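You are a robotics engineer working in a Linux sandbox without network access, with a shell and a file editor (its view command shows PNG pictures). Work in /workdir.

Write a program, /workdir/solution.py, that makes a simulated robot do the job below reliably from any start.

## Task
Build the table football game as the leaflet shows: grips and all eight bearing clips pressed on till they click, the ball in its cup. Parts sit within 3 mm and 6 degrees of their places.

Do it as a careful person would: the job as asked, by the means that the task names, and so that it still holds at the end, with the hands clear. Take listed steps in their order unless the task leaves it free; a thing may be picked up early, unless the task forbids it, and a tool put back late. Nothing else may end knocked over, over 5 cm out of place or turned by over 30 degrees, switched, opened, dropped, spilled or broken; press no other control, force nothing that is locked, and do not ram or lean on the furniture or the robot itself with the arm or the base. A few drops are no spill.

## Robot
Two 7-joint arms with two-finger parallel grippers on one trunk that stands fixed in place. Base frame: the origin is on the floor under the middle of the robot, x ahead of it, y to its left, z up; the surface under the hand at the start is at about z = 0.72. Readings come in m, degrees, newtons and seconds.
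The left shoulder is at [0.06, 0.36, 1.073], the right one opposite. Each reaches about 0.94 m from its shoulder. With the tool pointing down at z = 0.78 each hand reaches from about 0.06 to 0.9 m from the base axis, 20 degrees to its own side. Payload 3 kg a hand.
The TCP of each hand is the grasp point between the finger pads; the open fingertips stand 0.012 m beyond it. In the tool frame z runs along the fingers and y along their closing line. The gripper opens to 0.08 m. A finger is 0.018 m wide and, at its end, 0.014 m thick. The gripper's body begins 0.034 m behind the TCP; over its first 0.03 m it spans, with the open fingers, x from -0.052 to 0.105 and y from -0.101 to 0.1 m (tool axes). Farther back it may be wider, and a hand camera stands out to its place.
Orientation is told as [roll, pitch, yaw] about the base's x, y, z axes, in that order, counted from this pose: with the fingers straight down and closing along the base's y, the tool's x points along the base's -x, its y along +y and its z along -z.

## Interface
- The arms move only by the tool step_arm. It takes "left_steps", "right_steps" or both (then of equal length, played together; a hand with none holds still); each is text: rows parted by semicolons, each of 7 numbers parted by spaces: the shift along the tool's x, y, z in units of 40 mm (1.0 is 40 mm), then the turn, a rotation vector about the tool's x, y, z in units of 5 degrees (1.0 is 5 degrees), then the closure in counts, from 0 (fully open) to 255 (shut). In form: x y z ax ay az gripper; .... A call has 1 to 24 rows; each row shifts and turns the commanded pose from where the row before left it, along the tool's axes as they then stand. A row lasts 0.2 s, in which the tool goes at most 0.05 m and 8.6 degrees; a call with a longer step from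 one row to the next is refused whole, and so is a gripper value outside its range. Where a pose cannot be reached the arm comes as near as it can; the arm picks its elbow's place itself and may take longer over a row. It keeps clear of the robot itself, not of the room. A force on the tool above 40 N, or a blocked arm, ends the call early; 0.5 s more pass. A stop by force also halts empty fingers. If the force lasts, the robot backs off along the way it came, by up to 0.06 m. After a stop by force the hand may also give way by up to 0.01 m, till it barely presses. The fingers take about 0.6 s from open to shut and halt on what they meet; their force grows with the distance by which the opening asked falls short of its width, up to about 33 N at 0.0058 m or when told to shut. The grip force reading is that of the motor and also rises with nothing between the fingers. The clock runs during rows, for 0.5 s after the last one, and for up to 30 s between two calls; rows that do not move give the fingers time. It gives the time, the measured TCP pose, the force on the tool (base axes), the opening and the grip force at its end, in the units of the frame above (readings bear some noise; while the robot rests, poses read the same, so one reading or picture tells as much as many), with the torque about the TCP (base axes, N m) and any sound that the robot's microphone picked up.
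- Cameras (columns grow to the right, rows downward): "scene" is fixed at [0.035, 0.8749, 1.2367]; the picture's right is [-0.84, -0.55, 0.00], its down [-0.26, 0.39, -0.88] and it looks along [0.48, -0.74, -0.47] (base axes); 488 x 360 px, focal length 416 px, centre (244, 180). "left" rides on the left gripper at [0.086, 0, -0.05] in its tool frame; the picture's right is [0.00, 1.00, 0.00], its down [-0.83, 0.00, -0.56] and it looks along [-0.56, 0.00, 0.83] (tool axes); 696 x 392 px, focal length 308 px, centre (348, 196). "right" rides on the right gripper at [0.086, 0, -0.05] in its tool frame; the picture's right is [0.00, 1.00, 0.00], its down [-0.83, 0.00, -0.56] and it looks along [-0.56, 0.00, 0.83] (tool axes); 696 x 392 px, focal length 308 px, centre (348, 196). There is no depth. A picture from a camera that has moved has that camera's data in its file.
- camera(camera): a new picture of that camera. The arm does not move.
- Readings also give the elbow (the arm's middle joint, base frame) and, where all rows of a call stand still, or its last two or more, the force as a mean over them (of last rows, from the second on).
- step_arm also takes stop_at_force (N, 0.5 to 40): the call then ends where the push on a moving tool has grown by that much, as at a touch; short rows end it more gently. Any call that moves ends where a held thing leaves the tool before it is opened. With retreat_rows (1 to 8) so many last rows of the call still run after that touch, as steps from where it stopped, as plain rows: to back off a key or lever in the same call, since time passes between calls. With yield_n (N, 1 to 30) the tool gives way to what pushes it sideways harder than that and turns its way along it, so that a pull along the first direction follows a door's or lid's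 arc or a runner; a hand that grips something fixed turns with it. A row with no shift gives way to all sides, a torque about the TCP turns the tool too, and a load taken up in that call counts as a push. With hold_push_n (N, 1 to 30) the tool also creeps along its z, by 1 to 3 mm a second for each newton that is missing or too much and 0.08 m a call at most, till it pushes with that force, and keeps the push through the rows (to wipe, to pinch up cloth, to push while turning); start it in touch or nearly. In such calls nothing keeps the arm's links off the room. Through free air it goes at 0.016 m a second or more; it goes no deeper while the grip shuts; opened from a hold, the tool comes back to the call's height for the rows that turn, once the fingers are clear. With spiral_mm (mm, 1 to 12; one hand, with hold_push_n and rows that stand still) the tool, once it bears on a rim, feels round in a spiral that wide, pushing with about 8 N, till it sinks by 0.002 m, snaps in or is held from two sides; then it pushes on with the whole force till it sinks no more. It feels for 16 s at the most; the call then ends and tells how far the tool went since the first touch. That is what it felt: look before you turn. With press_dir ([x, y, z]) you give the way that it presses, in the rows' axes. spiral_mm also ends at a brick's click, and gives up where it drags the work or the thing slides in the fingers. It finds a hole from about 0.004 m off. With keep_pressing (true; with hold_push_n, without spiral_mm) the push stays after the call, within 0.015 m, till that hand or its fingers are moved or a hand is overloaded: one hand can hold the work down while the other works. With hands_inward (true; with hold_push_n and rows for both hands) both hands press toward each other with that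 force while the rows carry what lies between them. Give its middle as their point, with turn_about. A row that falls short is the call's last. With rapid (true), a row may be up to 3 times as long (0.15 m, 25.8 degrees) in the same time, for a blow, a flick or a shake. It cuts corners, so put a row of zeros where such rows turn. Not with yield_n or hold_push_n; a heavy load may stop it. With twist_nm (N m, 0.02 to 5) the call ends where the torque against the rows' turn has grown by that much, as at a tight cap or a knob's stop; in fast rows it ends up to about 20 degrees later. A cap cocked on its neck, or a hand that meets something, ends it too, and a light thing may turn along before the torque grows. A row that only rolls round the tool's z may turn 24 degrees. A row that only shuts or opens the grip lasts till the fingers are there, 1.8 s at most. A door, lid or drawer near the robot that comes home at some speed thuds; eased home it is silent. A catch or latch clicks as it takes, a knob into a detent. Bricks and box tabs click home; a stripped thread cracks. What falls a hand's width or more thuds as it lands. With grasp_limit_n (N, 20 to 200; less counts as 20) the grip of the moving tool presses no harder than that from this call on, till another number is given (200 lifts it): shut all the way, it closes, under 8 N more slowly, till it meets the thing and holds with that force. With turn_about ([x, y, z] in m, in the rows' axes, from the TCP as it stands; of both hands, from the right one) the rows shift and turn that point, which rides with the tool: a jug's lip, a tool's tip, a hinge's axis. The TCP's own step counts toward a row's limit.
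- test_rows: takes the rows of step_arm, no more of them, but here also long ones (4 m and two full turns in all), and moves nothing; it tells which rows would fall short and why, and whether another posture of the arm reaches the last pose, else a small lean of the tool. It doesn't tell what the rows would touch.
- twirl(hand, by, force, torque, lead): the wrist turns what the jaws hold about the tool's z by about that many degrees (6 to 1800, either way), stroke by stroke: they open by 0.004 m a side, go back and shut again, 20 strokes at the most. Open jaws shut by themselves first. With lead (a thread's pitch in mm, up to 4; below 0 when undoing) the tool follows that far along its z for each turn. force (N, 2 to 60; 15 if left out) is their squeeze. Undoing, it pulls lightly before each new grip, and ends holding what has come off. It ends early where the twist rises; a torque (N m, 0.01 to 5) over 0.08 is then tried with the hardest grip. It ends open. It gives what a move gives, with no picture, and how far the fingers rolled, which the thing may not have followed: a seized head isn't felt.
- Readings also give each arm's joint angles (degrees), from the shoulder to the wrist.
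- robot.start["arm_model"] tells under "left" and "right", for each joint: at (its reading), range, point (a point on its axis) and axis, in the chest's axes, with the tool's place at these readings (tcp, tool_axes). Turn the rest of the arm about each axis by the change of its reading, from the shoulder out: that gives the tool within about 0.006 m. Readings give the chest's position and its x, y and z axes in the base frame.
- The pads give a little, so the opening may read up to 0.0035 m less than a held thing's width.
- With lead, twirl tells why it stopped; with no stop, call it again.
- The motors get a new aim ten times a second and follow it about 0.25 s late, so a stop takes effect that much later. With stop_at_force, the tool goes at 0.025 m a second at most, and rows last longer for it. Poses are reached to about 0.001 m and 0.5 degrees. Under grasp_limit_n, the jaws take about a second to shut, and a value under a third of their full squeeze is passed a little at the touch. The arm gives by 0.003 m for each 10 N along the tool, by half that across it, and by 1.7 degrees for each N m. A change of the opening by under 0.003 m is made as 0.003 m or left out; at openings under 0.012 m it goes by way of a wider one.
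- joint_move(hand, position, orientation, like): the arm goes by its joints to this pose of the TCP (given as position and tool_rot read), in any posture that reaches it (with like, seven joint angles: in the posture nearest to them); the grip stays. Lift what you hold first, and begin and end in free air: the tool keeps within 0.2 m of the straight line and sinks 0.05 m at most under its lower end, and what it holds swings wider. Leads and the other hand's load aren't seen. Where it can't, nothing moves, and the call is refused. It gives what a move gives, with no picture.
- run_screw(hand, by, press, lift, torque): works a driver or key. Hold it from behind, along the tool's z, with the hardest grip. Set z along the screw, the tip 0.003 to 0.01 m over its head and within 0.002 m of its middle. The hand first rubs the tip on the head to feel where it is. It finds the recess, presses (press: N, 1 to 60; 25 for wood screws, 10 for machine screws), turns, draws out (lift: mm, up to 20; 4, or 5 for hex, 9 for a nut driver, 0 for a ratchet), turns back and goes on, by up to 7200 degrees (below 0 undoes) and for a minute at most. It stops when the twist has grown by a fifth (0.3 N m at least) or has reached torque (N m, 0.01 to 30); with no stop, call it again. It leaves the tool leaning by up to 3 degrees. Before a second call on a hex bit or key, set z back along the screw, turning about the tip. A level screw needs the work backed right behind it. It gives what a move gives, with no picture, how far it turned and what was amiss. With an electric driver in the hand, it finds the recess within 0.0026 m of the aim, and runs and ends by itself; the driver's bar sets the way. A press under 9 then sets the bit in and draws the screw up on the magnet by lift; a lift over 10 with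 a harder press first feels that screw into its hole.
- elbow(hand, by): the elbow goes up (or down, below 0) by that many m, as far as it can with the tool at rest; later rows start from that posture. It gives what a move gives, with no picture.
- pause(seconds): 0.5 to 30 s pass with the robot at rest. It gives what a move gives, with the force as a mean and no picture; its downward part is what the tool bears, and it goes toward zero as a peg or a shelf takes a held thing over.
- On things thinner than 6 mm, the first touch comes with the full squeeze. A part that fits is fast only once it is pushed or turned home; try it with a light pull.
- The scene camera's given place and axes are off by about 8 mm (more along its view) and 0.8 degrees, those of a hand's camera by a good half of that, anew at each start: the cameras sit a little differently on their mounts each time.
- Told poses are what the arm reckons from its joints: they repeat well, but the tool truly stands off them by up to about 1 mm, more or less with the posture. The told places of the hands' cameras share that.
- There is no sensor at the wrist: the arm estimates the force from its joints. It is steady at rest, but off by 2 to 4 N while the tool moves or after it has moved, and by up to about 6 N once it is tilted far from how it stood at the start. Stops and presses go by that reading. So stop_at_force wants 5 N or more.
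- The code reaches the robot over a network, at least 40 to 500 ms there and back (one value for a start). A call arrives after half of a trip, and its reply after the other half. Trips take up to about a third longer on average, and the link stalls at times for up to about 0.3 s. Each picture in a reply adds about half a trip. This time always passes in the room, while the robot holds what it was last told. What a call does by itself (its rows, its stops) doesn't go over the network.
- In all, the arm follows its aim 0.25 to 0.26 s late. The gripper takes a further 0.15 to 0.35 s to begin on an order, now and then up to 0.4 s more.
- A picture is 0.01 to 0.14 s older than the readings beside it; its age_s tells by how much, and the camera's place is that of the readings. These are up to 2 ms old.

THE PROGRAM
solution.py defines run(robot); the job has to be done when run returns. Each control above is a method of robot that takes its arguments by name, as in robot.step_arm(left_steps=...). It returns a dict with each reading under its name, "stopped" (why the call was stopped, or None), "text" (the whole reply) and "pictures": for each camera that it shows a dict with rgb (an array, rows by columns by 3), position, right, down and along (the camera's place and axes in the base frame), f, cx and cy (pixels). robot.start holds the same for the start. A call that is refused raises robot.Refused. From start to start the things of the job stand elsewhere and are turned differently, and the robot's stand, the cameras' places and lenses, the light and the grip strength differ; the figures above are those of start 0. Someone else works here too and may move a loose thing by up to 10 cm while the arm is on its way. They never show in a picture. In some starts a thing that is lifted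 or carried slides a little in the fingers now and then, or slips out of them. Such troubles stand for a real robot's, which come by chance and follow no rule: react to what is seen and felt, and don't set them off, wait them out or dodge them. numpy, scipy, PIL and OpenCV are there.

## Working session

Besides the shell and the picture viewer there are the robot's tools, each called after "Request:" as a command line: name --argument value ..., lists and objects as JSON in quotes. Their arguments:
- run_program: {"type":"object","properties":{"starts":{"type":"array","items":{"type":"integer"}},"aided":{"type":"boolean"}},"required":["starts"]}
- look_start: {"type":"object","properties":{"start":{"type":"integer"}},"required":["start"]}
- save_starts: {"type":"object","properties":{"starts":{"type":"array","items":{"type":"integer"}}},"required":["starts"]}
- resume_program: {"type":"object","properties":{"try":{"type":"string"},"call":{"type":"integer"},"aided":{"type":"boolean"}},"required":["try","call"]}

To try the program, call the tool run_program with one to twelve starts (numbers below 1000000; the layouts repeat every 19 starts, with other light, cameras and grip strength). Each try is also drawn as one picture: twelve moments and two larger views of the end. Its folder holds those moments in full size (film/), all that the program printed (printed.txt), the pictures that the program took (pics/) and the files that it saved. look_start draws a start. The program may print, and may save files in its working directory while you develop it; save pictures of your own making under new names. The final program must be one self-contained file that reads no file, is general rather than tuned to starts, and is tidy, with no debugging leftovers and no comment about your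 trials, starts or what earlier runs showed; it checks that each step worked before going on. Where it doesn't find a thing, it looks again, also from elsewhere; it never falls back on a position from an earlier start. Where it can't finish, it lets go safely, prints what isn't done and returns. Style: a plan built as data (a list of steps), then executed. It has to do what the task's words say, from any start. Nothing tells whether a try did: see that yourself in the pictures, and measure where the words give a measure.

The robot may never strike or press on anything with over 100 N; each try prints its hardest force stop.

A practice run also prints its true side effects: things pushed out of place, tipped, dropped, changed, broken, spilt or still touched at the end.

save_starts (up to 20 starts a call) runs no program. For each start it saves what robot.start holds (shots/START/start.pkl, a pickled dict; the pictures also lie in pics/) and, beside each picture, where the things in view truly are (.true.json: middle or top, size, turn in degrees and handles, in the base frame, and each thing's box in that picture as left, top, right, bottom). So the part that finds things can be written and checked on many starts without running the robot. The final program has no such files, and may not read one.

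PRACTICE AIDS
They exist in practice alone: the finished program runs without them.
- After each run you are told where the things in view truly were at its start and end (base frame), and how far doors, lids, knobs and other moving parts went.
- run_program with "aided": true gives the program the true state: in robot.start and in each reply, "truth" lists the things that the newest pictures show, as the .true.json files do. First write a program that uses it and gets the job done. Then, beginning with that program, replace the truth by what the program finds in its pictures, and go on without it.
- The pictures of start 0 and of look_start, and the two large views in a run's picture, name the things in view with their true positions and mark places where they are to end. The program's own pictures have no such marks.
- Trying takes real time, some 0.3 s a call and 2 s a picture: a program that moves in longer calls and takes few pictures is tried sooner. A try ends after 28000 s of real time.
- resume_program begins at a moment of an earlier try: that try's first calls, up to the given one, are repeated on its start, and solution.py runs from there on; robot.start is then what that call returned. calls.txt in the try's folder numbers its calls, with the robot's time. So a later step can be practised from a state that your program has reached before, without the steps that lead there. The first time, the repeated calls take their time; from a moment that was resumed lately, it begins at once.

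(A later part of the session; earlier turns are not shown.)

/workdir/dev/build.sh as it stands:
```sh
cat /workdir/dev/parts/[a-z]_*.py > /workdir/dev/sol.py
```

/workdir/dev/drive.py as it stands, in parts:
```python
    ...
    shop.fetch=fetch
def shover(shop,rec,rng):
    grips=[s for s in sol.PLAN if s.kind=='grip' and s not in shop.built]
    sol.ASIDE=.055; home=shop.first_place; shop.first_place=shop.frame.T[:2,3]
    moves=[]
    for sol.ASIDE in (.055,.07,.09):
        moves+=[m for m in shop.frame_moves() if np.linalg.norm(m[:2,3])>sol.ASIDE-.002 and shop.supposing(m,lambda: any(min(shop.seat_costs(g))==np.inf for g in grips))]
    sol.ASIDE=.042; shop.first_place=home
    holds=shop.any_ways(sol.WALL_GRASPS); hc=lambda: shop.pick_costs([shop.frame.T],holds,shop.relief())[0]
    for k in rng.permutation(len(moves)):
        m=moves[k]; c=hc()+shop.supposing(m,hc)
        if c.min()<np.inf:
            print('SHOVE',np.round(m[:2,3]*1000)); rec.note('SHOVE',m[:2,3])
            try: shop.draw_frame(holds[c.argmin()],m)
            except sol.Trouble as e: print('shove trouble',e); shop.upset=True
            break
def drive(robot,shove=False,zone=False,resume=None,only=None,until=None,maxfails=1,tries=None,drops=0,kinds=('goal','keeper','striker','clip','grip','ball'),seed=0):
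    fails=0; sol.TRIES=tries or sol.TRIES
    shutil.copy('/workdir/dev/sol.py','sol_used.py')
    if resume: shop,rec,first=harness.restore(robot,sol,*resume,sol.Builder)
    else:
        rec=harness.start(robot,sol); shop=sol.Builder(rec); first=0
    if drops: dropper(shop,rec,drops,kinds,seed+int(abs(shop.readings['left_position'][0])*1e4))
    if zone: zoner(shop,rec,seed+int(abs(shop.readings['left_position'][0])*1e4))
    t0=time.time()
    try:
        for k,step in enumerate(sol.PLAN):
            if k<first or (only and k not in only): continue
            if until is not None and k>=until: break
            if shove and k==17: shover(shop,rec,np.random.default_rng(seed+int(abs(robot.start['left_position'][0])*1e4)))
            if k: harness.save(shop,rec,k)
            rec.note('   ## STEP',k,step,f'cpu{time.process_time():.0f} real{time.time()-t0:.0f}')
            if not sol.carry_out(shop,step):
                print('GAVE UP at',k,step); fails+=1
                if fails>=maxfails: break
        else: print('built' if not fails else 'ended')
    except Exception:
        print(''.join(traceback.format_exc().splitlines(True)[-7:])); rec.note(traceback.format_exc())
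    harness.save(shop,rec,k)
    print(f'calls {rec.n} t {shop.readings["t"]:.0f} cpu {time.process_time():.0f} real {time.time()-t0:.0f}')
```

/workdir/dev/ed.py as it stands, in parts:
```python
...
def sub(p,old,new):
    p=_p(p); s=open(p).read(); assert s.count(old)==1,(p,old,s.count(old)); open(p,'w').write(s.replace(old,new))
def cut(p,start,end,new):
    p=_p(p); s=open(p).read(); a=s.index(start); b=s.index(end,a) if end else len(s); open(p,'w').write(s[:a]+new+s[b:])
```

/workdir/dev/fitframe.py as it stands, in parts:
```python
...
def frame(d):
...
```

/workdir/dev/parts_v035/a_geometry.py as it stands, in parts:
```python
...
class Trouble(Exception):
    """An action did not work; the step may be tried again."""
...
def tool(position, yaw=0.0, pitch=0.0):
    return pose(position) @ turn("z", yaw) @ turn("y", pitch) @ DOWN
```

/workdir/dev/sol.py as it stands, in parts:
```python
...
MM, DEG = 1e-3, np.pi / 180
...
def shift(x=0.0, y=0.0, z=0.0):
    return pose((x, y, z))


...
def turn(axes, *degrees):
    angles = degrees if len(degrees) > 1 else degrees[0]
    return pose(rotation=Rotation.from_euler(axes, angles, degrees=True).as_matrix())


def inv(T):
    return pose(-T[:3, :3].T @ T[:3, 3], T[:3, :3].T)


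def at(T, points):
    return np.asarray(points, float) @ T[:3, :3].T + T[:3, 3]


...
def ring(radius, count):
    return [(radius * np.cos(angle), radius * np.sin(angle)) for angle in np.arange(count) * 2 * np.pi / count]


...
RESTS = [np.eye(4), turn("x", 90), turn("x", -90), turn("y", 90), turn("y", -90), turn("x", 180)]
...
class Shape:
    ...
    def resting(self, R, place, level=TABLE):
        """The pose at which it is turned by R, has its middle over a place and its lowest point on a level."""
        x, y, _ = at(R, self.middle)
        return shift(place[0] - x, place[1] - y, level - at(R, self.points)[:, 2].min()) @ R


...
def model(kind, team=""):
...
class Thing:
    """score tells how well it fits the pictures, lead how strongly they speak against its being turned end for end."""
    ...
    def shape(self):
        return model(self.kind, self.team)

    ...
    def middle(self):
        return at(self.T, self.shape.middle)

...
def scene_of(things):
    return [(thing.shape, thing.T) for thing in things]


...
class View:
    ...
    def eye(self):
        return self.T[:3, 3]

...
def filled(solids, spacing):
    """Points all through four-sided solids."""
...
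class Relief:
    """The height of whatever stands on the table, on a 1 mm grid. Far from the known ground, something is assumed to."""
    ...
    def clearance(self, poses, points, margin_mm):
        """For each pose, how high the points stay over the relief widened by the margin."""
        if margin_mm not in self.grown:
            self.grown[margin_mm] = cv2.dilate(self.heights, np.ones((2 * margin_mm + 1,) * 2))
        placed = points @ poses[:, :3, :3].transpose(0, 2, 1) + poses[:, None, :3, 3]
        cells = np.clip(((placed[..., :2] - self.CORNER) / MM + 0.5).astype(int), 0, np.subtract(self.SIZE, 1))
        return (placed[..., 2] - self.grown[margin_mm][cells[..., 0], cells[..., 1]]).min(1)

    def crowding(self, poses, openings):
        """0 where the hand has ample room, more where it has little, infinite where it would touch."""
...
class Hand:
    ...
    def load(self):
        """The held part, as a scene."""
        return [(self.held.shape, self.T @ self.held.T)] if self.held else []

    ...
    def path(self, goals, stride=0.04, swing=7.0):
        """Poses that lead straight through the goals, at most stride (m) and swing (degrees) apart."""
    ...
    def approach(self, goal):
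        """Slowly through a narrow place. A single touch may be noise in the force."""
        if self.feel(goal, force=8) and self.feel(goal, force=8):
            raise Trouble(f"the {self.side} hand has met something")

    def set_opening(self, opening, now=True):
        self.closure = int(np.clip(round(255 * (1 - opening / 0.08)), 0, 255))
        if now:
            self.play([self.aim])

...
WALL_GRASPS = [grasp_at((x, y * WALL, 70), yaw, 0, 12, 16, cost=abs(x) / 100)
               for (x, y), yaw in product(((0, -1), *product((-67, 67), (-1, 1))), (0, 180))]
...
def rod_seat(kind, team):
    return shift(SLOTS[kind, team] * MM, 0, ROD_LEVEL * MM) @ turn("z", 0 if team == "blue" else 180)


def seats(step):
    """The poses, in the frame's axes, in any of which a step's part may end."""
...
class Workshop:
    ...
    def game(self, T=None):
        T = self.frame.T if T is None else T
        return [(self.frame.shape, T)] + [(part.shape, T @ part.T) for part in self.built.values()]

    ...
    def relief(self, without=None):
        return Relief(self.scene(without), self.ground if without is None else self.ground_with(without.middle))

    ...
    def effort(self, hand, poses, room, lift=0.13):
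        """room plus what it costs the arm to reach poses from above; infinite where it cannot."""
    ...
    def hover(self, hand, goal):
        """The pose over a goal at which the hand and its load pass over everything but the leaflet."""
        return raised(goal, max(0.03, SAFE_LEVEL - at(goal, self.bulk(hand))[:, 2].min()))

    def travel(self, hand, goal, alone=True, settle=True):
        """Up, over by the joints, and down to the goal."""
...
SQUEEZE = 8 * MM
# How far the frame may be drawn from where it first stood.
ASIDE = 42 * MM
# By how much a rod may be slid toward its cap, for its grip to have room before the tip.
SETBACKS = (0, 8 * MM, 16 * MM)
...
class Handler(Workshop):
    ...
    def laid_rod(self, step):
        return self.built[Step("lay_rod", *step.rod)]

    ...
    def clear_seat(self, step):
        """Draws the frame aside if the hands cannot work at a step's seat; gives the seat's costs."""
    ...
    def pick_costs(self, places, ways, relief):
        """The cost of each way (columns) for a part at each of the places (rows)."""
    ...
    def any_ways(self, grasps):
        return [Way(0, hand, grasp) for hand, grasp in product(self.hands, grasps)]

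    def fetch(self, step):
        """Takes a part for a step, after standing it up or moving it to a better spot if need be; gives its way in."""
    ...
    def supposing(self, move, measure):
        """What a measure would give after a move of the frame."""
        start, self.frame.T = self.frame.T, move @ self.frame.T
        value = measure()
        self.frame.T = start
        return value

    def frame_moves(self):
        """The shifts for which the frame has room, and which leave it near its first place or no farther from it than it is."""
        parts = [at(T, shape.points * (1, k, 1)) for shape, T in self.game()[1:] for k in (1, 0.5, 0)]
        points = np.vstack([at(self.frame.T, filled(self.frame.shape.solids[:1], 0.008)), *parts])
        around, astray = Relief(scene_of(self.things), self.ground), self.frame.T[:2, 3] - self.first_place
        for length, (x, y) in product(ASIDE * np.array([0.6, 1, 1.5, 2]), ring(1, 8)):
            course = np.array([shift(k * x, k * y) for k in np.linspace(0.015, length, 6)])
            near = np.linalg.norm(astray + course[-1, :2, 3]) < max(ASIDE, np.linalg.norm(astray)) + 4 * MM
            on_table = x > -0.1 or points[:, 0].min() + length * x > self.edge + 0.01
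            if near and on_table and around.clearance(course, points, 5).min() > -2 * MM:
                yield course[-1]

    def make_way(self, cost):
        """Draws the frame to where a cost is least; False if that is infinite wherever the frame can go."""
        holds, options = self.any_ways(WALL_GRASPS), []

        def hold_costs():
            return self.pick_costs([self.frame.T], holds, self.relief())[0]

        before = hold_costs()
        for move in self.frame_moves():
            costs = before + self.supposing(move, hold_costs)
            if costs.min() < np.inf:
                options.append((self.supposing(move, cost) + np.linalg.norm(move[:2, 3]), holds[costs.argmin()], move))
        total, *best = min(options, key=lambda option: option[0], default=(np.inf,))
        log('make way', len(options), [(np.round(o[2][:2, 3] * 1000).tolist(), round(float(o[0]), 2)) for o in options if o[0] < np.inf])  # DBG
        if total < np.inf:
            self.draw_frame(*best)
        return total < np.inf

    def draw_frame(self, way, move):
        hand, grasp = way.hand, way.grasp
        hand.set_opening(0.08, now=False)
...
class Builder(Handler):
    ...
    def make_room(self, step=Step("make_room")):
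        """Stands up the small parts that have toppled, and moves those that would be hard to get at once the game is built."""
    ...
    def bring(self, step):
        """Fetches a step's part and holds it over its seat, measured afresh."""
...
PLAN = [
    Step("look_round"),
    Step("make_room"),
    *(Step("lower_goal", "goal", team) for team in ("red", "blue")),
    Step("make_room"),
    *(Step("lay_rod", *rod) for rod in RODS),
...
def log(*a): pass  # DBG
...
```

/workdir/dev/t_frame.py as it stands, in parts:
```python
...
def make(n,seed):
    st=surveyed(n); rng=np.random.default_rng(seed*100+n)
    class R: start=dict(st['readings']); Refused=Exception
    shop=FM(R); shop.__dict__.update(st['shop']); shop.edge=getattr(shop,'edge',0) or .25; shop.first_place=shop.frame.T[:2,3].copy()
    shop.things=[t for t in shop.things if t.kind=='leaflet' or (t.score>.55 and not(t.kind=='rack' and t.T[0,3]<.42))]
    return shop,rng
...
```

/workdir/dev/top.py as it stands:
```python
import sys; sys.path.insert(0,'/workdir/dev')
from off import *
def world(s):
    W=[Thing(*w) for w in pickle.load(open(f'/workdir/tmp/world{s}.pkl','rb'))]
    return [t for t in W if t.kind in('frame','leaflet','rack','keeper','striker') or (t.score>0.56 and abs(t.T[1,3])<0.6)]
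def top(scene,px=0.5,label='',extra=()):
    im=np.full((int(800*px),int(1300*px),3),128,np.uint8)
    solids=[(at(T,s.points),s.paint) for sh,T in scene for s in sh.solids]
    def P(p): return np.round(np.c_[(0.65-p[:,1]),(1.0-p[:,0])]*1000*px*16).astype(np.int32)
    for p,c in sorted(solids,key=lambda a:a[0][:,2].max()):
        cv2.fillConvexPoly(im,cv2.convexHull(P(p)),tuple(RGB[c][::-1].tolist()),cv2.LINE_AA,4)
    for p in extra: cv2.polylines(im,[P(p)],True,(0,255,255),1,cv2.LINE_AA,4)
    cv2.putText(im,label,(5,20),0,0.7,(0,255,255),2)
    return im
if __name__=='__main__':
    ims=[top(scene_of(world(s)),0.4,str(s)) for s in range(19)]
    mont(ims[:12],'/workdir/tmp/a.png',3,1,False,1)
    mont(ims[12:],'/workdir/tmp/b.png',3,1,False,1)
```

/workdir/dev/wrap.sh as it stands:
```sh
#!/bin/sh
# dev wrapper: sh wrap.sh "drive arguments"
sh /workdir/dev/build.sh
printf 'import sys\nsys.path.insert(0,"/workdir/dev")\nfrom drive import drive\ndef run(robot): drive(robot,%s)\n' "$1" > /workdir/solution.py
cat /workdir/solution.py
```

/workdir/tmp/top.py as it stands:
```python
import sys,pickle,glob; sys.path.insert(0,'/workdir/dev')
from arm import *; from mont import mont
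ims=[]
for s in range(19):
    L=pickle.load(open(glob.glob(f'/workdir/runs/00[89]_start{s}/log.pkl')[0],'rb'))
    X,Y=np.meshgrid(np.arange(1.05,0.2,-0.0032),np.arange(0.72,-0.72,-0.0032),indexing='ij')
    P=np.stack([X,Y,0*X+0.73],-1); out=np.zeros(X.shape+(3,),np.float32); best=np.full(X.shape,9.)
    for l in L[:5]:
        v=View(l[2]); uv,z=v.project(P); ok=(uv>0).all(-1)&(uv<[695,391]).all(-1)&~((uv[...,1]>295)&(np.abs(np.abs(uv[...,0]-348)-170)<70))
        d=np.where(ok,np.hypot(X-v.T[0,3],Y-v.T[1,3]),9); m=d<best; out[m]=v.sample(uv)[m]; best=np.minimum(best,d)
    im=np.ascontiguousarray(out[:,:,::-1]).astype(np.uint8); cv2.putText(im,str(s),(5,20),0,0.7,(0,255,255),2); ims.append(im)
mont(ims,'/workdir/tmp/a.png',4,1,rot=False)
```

```bash
cd /workdir; cat dev/t_mc.py; cat dev/t_frame.py; grep -n "^RESTS\|^LYING\|^ALIKE" -A3 dev/parts/*.py | head -30
```

```text
"""offline: plans on surveyed worlds with perturbed estimates; arg: seeds [move]"""
import sys; sys.path.insert(0,'/workdir/dev')
from t_plan import *
import copy,re
def surveyed(n):
    for f in sorted(glob.glob('/workdir/runs/02[0-9]_*/trace.txt'))[::-1]:
        d=f.split('/')[-2]
        if int(d.split('start')[1])%19==n and states(d):
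            st=pickle.load(open(f'/workdir/runs/{d}/state_{states(d)[0]}.pkl','rb'))
            if st['extra']==1: return st
class MC(Dry):
    def draw_frame(s,w,m): s.out+=f' DRAG {np.round(m[:2,3]*1000)}'; s.frame.T=m@s.frame.T
    def examine(s,t): pass
def one(a):
    n,seed,move=a; st=surveyed(n); rng=np.random.default_rng(seed*100+n)
    class R: start=dict(st['readings']); Refused=Exception
    shop=MC(R); shop.__dict__.update(st['shop']); shop.edge=getattr(shop,'edge',0) or .25; shop.first_place=shop.frame.T[:2,3].copy()
    shop.things=[t for t in shop.things if t.kind=='leaflet' or (t.score>.6 and not(t.kind=='rack' and t.T[0,3]<.42))]
    for t in [shop.frame]+shop.things:
        s,a={'leaflet':(.007,1),'frame':(.0005,.2),'rack':(.001,.3),'keeper':(.001,.3),'striker':(.001,.3)}.get(t.kind,(.001,2))
        t.T=shift(*rng.normal(0,s,2))@about(t.middle,turn('z',rng.normal(0,a)))@t.T
    if move:
        for t in rng.choice([t for t in shop.things if t.kind in('clip','grip','goal','ball')],2,replace=False):
            rel=Relief(shop.scene(t))
            for _ in range(50):
                T=shift(*ring(rng.uniform(.03,.1),36)[rng.integers(36)])@about(t.middle,turn('z',rng.uniform(-30,30)))@t.T
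                if rel.clearance(T[None],t.shape.points,20)[0]>-.001 and shop.edge+.03<T[0,3]<.86: t.T=T; break
    for step in PLAN:
        try:
            if step.action=='make_room': shop.make_room(step)
            if not step.kind: continue
            way=shop.fetch(step); way.hand.held=None; shop.built[step]=Thing(step.kind,step.team,seats(step)[0])
        except Trouble as e: shop.out+=f' [{e}: {[np.round(t.middle[:2],2).tolist() for t in shop.stock((step.kind,step.team))]}]'
    return n,seed,shop.out
if __name__=='__main__':
    move=len(sys.argv)>2; moves=[]
    with Pool(2) as p:
        for n,seed,out in p.imap(one,[(n,s,move) for n in range(19) for s in range(int(sys.argv[1]))]):
            moves.append(out.count('<'))
            if '[' in out or 'DRAG' in out: print(n,seed,out,flush=True)
    print(len(moves),'plans, relays',np.mean(moves))
"""offline: the frame is moved at a random step; arg: seeds"""
import sys; sys.path.insert(0,'/workdir/dev')
from t_mc import *
class FM(Dry):
    def draw_frame(s,w,m): s.out+=f' DRAG {np.round(m[:2,3]*1000)}'; s.frame.T=m@s.frame.T
    def examine(s,t): pass
def make(n,seed):
    st=surveyed(n); rng=np.random.default_rng(seed*100+n)
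    class R: start=dict(st['readings']); Refused=Exception
    shop=FM(R); shop.__dict__.update(st['shop']); shop.edge=getattr(shop,'edge',0) or .25; shop.first_place=shop.frame.T[:2,3].copy()
    shop.things=[t for t in shop.things if t.kind=='leaflet' or (t.score>.55 and not(t.kind=='rack' and t.T[0,3]<.42))]
    return shop,rng
def shove(shop,rng):
    rel=Relief(scene_of(shop.things)); f=shop.frame
    pts=np.vstack([filled(f.shape.solids[:1],0.008)]+[at(p.T,p.shape.points) for p in shop.built.values()])
    for _ in range(200):
        T=shift(*ring(rng.uniform(.04,.1),36)[rng.integers(36)])@about(f.middle,turn('z',rng.uniform(-10,10)))@f.T
        if rel.clearance(T[None],pts,5)[0]>-.001 and at(T,pts)[:,0].min()>shop.edge-.02:
            shop.out+=f' shove{np.round((T-f.T)[:2,3]*1000)} to {np.round(T[:2,3]*1000)} {heading(T):.0f}'; f.T=T; return
def run_plan(shop,rng,when):
    for k,step in enumerate(PLAN):
        if k==when: shove(shop,rng)
        if step.action=='make_room': shop.make_room(step)
        if not step.kind: continue
        for tr in range(4):
          try:
            c=shop.clear_seat(step)
            if step.kind=='grip':
                k0=shop.out.count('<'); shop.make_room(step); sb=SETBACKS[np.argmin(shop.clear_seat(step))]; shop.out+=' room'*(shop.out.count('<')-k0); shop.laid_rod(step).T=rod_seat(*step.rod)@shift(y=-sb)
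                if sb: shop.out+=f' sb{sb*1000:.0f}'
            way=shop.fetch(step); way.hand.held=None; shop.built[step]=Thing(step.kind,step.team,seats(step)[0])
            if step.kind=='grip': shop.laid_rod(step).T=rod_seat(*step.rod)
            break
          except Trouble as e:
            shop.out+=f' [{k} {e}]'
            if 'barred' not in str(e) or tr==3:
                shop.out+=' FAIL'; pickle.dump(shop.scene(),open(f'/workdir/tmp/fail_{shop.tag}.pkl','wb')); return
def one(a):
    n,seed=a; shop,rng=make(n,seed); t0=time.time(); shop.tag=f'{n}_{seed}'
    when=-1 if seed==0 else rng.choice([1,2,3,3,5,7,9,13,17])
    run_plan(shop,rng,when)
    return n,seed,when,f'{time.time()-t0:.0f}s',re.sub(r' <.*?>','',shop.out)
if __name__=='__main__':
    with Pool(2) as p:
        for r in p.imap(one,[tuple(map(int,a.split('_'))) for a in sys.argv[1:]] if '_' in sys.argv[1] else [(n,s) for s in range(int(sys.argv[1]),int(sys.argv[2])) for n in range(19)]): print(*r,flush=True)
dev/parts/a_geometry.py:92:RESTS = [np.eye(4), turn("x", 90), turn("x", -90), turn("y", 90), turn("y", -90), turn("x", 180)]
dev/parts/a_geometry.py-93-
dev/parts/a_geometry.py-94-
dev/parts/a_geometry.py-95-def tool(position, yaw=0.0, pitch=0.0):
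--
dev/parts/d_find.py:122:LYING = {"goal": [[RESTS[k], turn("z", 180) @ RESTS[k]] for k in (0, 1, 3, 4, 5)], "clip": [[RESTS[k]] for k in (0, 3)],
dev/parts/d_find.py-123-         "grip": [[RESTS[k]] for k in (0, 1)], "ball": [RESTS[:1]],
dev/parts/d_find.py-124-         **dict.fromkeys(MEN, [[turn("yx", roll, tilt) for tilt in (0, 14, -14, 30, -30)] for roll in (0, 45, -45, 87, -87)])}
dev/parts/d_find.py:125:ALIKE = {"goal": [turn(axis, 180) for axis in "xyz"], "clip": [turn("x", angle) for angle in (90, 180, 270)],
dev/parts/d_find.py-126-         "ball": [], **dict.fromkeys(("grip", *MEN), [turn("z", 180)])}
dev/parts/d_find.py-127-
dev/parts/d_find.py-128-
```

```bash
cd /workdir; export OMP_NUM_THREADS=1 OPENBLAS_NUM_THREADS=1; cat dev/t_plan.py | head -40; cat > dev/t_spot.py <<'E'
"""offline: the last clip / grip / ball lies anywhere on the free table; args: tag first last"""
import sys; sys.path.insert(0,'/workdir/dev')
from t_frame import *
def setup(n,seed):
    shop,rng=make(n,seed); k=int(rng.choice([16,16,16,12,20,20,18,22])); step=PLAN[k]
    shop.built={s:Thing(s.kind,s.team,seats(s)[0]) for s in PLAN[:k] if s.kind}
    keep=[t for t in shop.things if t.kind in('rack','leaflet','ring') or (t.kind=='grip' and k<17) or (t.kind=='ball' and k<22)]
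    shop.things=keep; rel=Relief(scene_of(keep)+shop.game()[:1]); shape=model(step.kind,step.team)
    R=RESTS[rng.choice([0,1,2,3,4,5])] if step.kind=='clip' else np.eye(4)
    leaf=[t for t in keep if t.kind=='leaflet'][0]
    while True:
        xy=np.array([rng.uniform(shop.edge+.02,.9),shop.midline+rng.uniform(-.4,.4)])
        T=shape.resting(turn('z',rng.uniform(0,360))@R,xy)
        if at(inv(leaf.T),T[:3,3])[0]<0.02 and rel.clearance(T[None],shape.points,0)[0]>-.001: break
    t=Thing(step.kind,step.team,T,.9,500); shop.things.append(t); shop.fallen.add(t.name)
    return shop,step,t
def one(a):
    n,seed=a; t0=time.time(); shop,step,t=setup(n,seed); where=np.round(at(inv(shop.frame.T),t.middle)[:2]*1000); w=np.round(t.middle[:2]*1000); rest=t.rest; ok=False
    for tr in range(3):
        try:
            shop.make_room(); shop.clear_seat(step)
            if step.kind=='grip':
                shop.make_room(step); sb=SETBACKS[np.argmin(shop.clear_seat(step))]; shop.laid_rod(step).T=rod_seat(*step.rod)@shift(y=-sb)
            shop.fetch(step); ok=True; break
        except Trouble as e:
            shop.out+=f' [{e}]'
            if 'barred' not in str(e): break
    return dict(n=n,seed=seed,kind=step.kind,rest=rest,where=where,w=w,ok=ok,out=re.sub(r' <.*?>',' r',shop.out),dt=time.time()-t0,edge=shop.edge,frame=shop.first_place)
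if __name__=='__main__':
    jobs=[tuple(map(int,a.split('_'))) for a in sys.argv[2:]] if '_' in sys.argv[2] else [(n,s) for s in range(int(sys.argv[2]),int(sys.argv[3])) for n in range(19)]
    res=[]
    with Pool(2) as p:
        for r in p.imap(one,jobs):
            res.append(r)
            if not r['ok'] or '_' in sys.argv[2]: print(f"{r['n']}_{r['seed']}",'ok' if r['ok'] else 'FAIL',r['kind'],r['rest'],r['where'],r['w'],r['out'][:110],flush=True)
    pickle.dump(res,open(f'/workdir/tmp/spot_{sys.argv[1]}.pkl','wb'))
    print(sum(r['ok'] for r in res),'of',len(res),'drags',sum('DRAG' in r['out'] for r in res),'mean s',np.mean([r['dt'] for r in res]))
E
timeout 560 python dev/t_spot.py base 1 13
```

```text
"""offline: plans every step on the detected worlds"""
import sys; sys.path.insert(0,'/workdir/dev')
from top import *
from multiprocessing import Pool
cv2.setNumThreads(1)
class R:
    Refused=Exception
    def __init__(s,n): s.start=pickle.load(open(f'/workdir/shots/{n}/start.pkl','rb'))
class Dry(Builder):
    out=''
    def search(s,*a,**k): pass
    def take(s,hand,thing,grasp):
        s.cost=s.pick_costs([thing.T],[Way(0,hand,grasp)],s.relief(thing))[0,0]
        s.things.remove(thing); hand.held=Load(thing.kind,thing.team,inv(grasp.shut),thing.score,0,grasp); return True
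    def set_down(s,hand,place):
        l=hand.held; hand.held=None; s.things.append(Thing(l.kind,l.team,place,l.score)); s.out+=f' <{l.kind[:2]}{s.cost:.1f}>'
def plan(W,n=0):
    shop=Dry(R(n)); shop.frame=W[0]; shop.things=[t for t in W[1:] if t.kind not in LOOSE]; shop.edge=0.25; shop.note([t for t in W[1:] if t.kind in LOOSE]); t0=time.time()
    for step in PLAN:
        try:
            if step.action=='make_room': shop.make_room(step)
            if not step.kind: continue
            way=shop.fetch(step); way.hand.held=None; shop.built[step]=Thing(step.kind,step.team,seats(step)[0])
            if shop.cost>2.2 or way.cost>2.2: shop.out+=f' {step.kind[:2]}{shop.cost:.1f}/{way.cost:.1f}'
        except Trouble as e: shop.out+=f' [{e}]'
    return f'{time.time()-t0:.0f}s'+shop.out
def one(n): return f'{n}: '+plan(world(n),n)
if __name__=='__main__':
    with Pool(2) as p:
        for l in p.imap(one,[int(a) for a in sys.argv[1:]] or range(19)): print(l,flush=True)
4_4 FAIL ball 0 [  28. -140.] [ 586. -145.]  [there is no room to take the ball]
6_5 FAIL grip 0 [  1. 122.] [599. 191.]  [there is no room to take the grip]
7_6 FAIL ball 0 [ -68. -124.] [552. -64.]  [there is no room to take the ball]
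18_6 FAIL clip 3 [194. -27.] [815.  10.]  [there is no room to take the clip]
3_7 FAIL ball 0 [203. -17.] [783. -89.]  [there is no room to take the ball]
14_9 FAIL grip 0 [213.  11.] [819. -75.]  [there is no room to take the grip]
222 of 228 drags 23 mean s 3.7081741742920458
```

```bash
cd /workdir; export OMP_NUM_THREADS=1 OPENBLAS_NUM_THREADS=1; cat dev/ed.py; python - <<'E'
import sys; sys.path.insert(0,'dev')
from ed import *
sub('h_handling','points[:, 0].min() + length * x > self.edge + 0.01','points[:, 0].min() + length * x > self.edge - OVERHANG')
sub('h_handling','''# How far the frame may be drawn from where it first stood.
ASIDE = 42 * MM''','''# How far the frame may be drawn from where it first stood, and by how much its end may then stand over the table's edge.
ASIDE, OVERHANG = 42 * MM, 25 * MM''')
E
sh dev/build.sh; python dev/t_spot.py x 4_4 6_5 7_6 18_6 3_7 14_9; python - <<'E'
import pickle,numpy as np
r=pickle.load(open('/workdir/tmp/spot_base.pkl','rb'))
print({x['n']:int(round((x['frame'][0]-.173-x['edge'])*1000)) for x in r})
E
```

```text
P='/workdir/dev/parts/'
import glob
def _p(p): return glob.glob(P+p+'_*.py')[0] if len(p)==1 else p
def sub(p,old,new):
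    p=_p(p); s=open(p).read(); assert s.count(old)==1,(p,old,s.count(old)); open(p,'w').write(s.replace(old,new))
def cut(p,start,end,new):
    p=_p(p); s=open(p).read(); a=s.index(start); b=s.index(end,a) if end else len(s); open(p,'w').write(s[:a]+new+s[b:])
4_4 FAIL ball 0 [  28. -140.] [ 586. -145.]  [there is no room to take the ball]
6_5 FAIL grip 0 [  1. 122.] [599. 191.]  [there is no room to take the grip]
7_6 FAIL ball 0 [ -68. -124.] [552. -64.]  [there is no room to take the ball]
18_6 FAIL clip 3 [194. -27.] [815.  10.]  [there is no room to take the clip]
3_7 FAIL ball 0 [203. -17.] [783. -89.]  [there is no room to take the ball]
14_9 FAIL grip 0 [213.  11.] [819. -75.]  [there is no room to take the grip]
0 of 6 drags 0 mean s 6.350881179173787
{0: 72, 1: 24, 2: 40, 3: 55, 4: 84, 5: 72, 6: 20, 7: 43, 8: 87, 9: 46, 10: 69, 11: 21, 12: 20, 13: 56, 14: 29, 15: 47, 16: 65, 17: 46, 18: 43}Traceback (most recent call last):
  File "<stdin>", line 3, in <module>
  File "/workdir/dev/ed.py", line 5, in sub
    p=_p(p); s=open(p).read(); assert s.count(old)==1,(p,old,s.count(old)); open(p,'w').write(s.replace(old,new))
               ~~~~^^^
FileNotFoundError: [Errno 2] No such file or directory: 'h_handling'
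```

```bash
cd /workdir; export OMP_NUM_THREADS=1 OPENBLAS_NUM_THREADS=1; python - <<'E'
import sys; sys.path.insert(0,'dev')
from ed import *
sub('h','points[:, 0].min() + length * x > self.edge + 0.01','points[:, 0].min() + length * x > self.edge - OVERHANG')
sub('h','''# How far the frame may be drawn from where it first stood.
ASIDE = 42 * MM''','''# How far the frame may be drawn from where it first stood, and by how much its end may then stand over the table's edge.
ASIDE, OVERHANG = 42 * MM, 25 * MM''')
E
sh dev/build.sh; python dev/t_spot.py x 4_4 6_5 7_6 18_6 3_7 14_9
```

```text
4_4 FAIL ball 0 [  28. -140.] [ 586. -145.]  [there is no room to take the ball]
6_5 FAIL grip 0 [  1. 122.] [599. 191.]  [there is no room to take the grip]
7_6 FAIL ball 0 [ -68. -124.] [552. -64.]  [there is no room to take the ball]
18_6 ok clip 3 [194. -27.] [815.  10.]  DRAG [-42.   0.] r r
3_7 FAIL ball 0 [203. -17.] [783. -89.]  [there is no room to take the ball]
14_9 ok grip 0 [213.  11.] [819. -75.]  DRAG [-42.   0.] r
2 of 6 drags 2 mean s 7.949395060539246
```

```bash
cd /workdir; export OMP_NUM_THREADS=1 OPENBLAS_NUM_THREADS=1; python - <<'E'
import sys; sys.path.insert(0,'dev')
from ed import *
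sub('h','''# How far the frame may be drawn from where it first stood, and by how much its end may then stand over the table's edge.
ASIDE, OVERHANG = 42 * MM, 25 * MM''','''# The frame is drawn no farther from where it first stood unless nothing else helps.
ASIDE = 46 * MM
# By how much the frame's end may come to stand over the table's edge.
OVERHANG = 25 * MM''')
cut('h','    def frame_moves(self):','    def draw_frame(','''    def frame_moves(self):
        """The shifts for which the frame has room."""
        parts = [at(T, shape.points * (1, k, 1)) for shape, T in self.game()[1:] for k in (1, 0.5, 0)]
        points = np.vstack([at(self.frame.T, filled(self.frame.shape.solids[:1], 0.008)), *parts])
        around = Relief(scene_of(self.things), self.ground)
        for length, (x, y) in product((0.025, 0.042, 0.063, 0.084), ring(1, 8)):
            course = np.array([shift(k * x, k * y) for k in np.linspace(0.015, length, 6)])
            on_table = x > -0.1 or points[:, 0].min() + length * x > self.edge - OVERHANG
            if on_table and around.clearance(course, points, 5).min() > -2 * MM:
                yield course[-1]

    def make_way(self, cost):
        """Draws the frame to where a cost is least; False if that is infinite wherever the frame can go."""
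        holds, astray, options = self.any_ways(WALL_GRASPS), self.frame.T[:2, 3] - self.first_place, []

        def hold_costs():
            return self.pick_costs([self.frame.T], holds, self.relief())[0]

        before = hold_costs()
        for move in self.frame_moves():
            costs = before + self.supposing(move, hold_costs)
            excess = np.linalg.norm(astray + move[:2, 3]) - max(ASIDE, np.linalg.norm(astray))
            if costs.min() < np.inf:
                total = self.supposing(move, cost) + np.linalg.norm(move[:2, 3]) + max(0, excess / MM)
                options.append((total, holds[costs.argmin()], move))
        total, *best = min(options, key=lambda option: option[0], default=(np.inf,))
        log('make way', len(options), [(np.round(o[2][:2, 3] * 1000).tolist(), round(float(o[0]), 2)) for o in options if o[0] < np.inf])  # DBG
        if total < np.inf:
            self.draw_frame(*best)
        return total < np.inf

''')
E
sh dev/build.sh; python dev/t_spot.py x 4_4 6_5 7_6 18_6 3_7 14_9; timeout 500 python dev/t_spot.py v2 13 24
```

```text
4_4 ok ball 0 [  28. -140.] [ 586. -145.]  DRAG [ 0. 63.]
6_5 ok grip 0 [  1. 122.] [599. 191.]  DRAG [ -0. -63.] r
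7_6 ok ball 0 [ -68. -124.] [552. -64.]  DRAG [-59.  59.] r
18_6 ok clip 3 [194. -27.] [815.  10.]  DRAG [-42.   0.] r r
3_7 ok ball 0 [203. -17.] [783. -89.]  DRAG [-63.   0.] r
14_9 ok grip 0 [213.  11.] [819. -75.]  DRAG [-42.   0.] r
6 of 6 drags 6 mean s 11.702277660369873
9_13 FAIL grip 0 [ 183. -174.] [ 835. -160.]  [there is no room to take the grip]
208 of 209 drags 20 mean s 3.821059762005601
```

```bash
cd /workdir; export OMP_NUM_THREADS=1 OPENBLAS_NUM_THREADS=1; timeout 570 python dev/t_frame.py 1 4 > /tmp/tf.txt; grep -c . /tmp/tf.txt; grep -c FAIL /tmp/tf.txt; grep DRAG /tmp/tf.txt | cut -c1-170
```

```text
56
0
4 1 9 36s  shove[-30. -36.] to [533. -41.] 3 DRAG [ 0. 25.]
13 1 3 27s  shove[ 14. -75.] to [653. -77.] 12 DRAG [ 0. 63.]
1 2 3 23s  shove[ 38. -65.] to [ 595. -152.] -4 DRAG [ 0. 42.]
8 2 17 21s  shove[ 10. -55.] to [678. -50.] 2 DRAG [ 0. 42.]
9 2 9 22s  shove[-13.  74.] to [660. 108.] -3 DRAG [ -0. -84.] room
10 2 3 21s  shove[ 28. -34.] to [576. -91.] -1 DRAG [ 0. 42.]
12 2 1 30s  shove[-33.  39.] to [414.  70.] -178 DRAG [ -0. -42.] room
15 2 13 23s  shove[ 33. -27.] to [ 511. -144.] 9 room DRAG [ 0. 25.]
16 2 17 22s  shove[26. 71.] to [570.  65.] -2 DRAG [ -0. -25.] DRAG [ -0. -63.]
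2 3 13 26s  shove[  1. -82.] to [ 565. -111.] 7 room DRAG [ 0. 42.]
7 3 17 21s  shove[-33.  89.] to [588. 149.] -8 room DRAG [ -0. -63.]
8 3 7 25s  shove[-36. -63.] to [632. -57.] 7 DRAG [ 0. 42.]
9 3 7 28s  shove[ 8. 43.] to [681.  77.] 3 DRAG [ -0. -42.] room room
10 3 2 22s  shove[ 11. -65.] to [ 559. -122.] -1 DRAG [ 0. 63.]
11 3 3 30s  shove[-26.  44.] to [573.   3.] -179 DRAG [ -0. -25.]
14 3 5 29s  shove[ 25. -70.] to [ 631. -152.] -5 DRAG [-45.  45.]
15 3 7 20s  shove[ 16. -91.] to [ 494. -208.] -5 room DRAG [ 0. 84.] sb16
16 3 1 26s  shove[36. 61.] to [579.  55.] -6 room DRAG [-42.   0.] DRAG [ -0. -63.]
17 3 2 24s  shove[30. 36.] to [600.  43.] 9 DRAG [ -0. -25.]
```

```bash
cd /workdir; python - <<'E'
import sys; sys.path.insert(0,'dev')
from ed import *
sub('/workdir/dev/drive.py','def shover(','''def cornerer(shop,rec,seed):
    rng=np.random.default_rng(seed); bring=shop.fetch; chosen=[sol.PLAN[rng.choice([16,16,16,20,20,22])]]
    def fetch(step):
        way=bring(step); hand=way.hand
        if step not in chosen: return way
        chosen.clear(); l=sol.at(sol.inv(shop.frame.T),hand.T[:3,3]); far=np.sign(shop.frame.T[0,0]); leaf=[t for t in shop.things if t.kind=='leaflet'][0]
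        gap=sol.at(sol.inv(shop.frame.T),leaf.T[:3,3])[0]*far-.173
        if gap<.1 and step.kind!='ball': q=(far*(.173+gap*.55),np.sign(l[1])*rng.uniform(0,.06),0); yaw=0; pitch=-12
        else: q=(rng.choice([-.067,0,.067]),np.sign(l[1])*rng.uniform(.118,.13),0); yaw=0; pitch=0
        q=sol.at(shop.frame.T,q); print('CORNER',step.kind,np.round(q[:2],3),round(gap,3))
        P=np.array([sol.tool((q[0],q[1],sol.TABLE+z),y,p) for z in (.085,.1,.112,.125,.14) for y in (0,180,90,-90) for p in (0,15,30)])
        c=shop.effort(hand,P,shop.relief().crowding(P,.03)+np.arange(len(P))*.1)
        if c.min()==np.inf: return way
        try: shop.travel(hand,shop.hover(hand,P[c.argmin()])); hand.approach(P[c.argmin()])
        except sol.Trouble:
            if hand.slipped: raise
        hand.set_opening(.032); hand.set_opening(0)
        raise sol.Trouble('TEST DROP '+step.kind)
    shop.fetch=fetch
def shover(''')
sub('/workdir/dev/drive.py','def drive(robot,','def drive(robot,corner=False,')
sub('/workdir/dev/drive.py','    t0=time.time()\n    try:',"    if corner and 'start401' not in os.getcwd(): cornerer(shop,rec,seed+int(abs(shop.readings['left_position'][0])*1e4))\n    t0=time.time()\n    try:")
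E
grep -n "def tool" -A4 dev/parts/a_geometry.py; head -3 runs/034_start202/trace.txt | cut -c1-200; ls runs/034_start202 | head -20; python - <<'E'
import sys; sys.path.insert(0,'/workdir/dev')
from t_frame import *
for n in range(19):
    s,_=make(n,0); leaf=[t for t in s.things if t.kind=='leaflet'][0]; print(n,round((abs(at(inv(s.frame.T),leaf.T[:3,3])[0])-.173)*1000),end='; ')
E
```

```text
95:def tool(position, yaw=0.0, pitch=0.0):
96-    return pose(position) @ turn("z", yaw) @ turn("y", pitch) @ DOWN
97-
98-
   @ state 1185
   ## STEP 22 place ball cpu1 real0
1186 joint_move  t1846.5 l p[510.4, 42.8, 934.0] r[-0.2, 19.0, -89.9] F[3.4, -0.4, -1.5] w79.6 
calls.txt
film
film.png
pics
printed.txt
rec.pkl
sol_used.py
solution.py
state_1185.pkl
state_1288.pkl
state_1354.pkl
state_1356.pkl
trace.txt
v1191_again.jpg
v1197_again.jpg
v1203_again.jpg
v1211_again.jpg
v1219_again.jpg
v1225_again.jpg
v1233_again.jpg
0 30; 1 77; 2 64; 3 44; 4 24; 5 30; 6 80; 7 37; 8 28; 9 49; 10 36; 11 48; 12 90; 13 53; 14 67; 15 61; 16 38; 17 52; 18 73; 
```

```bash
cd /workdir; sh dev/wrap.sh "corner=True,maxfails=1"
```

```text
import sys
sys.path.insert(0,"/workdir/dev")
from drive import drive
def run(robot): drive(robot,corner=True,maxfails=1)
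```

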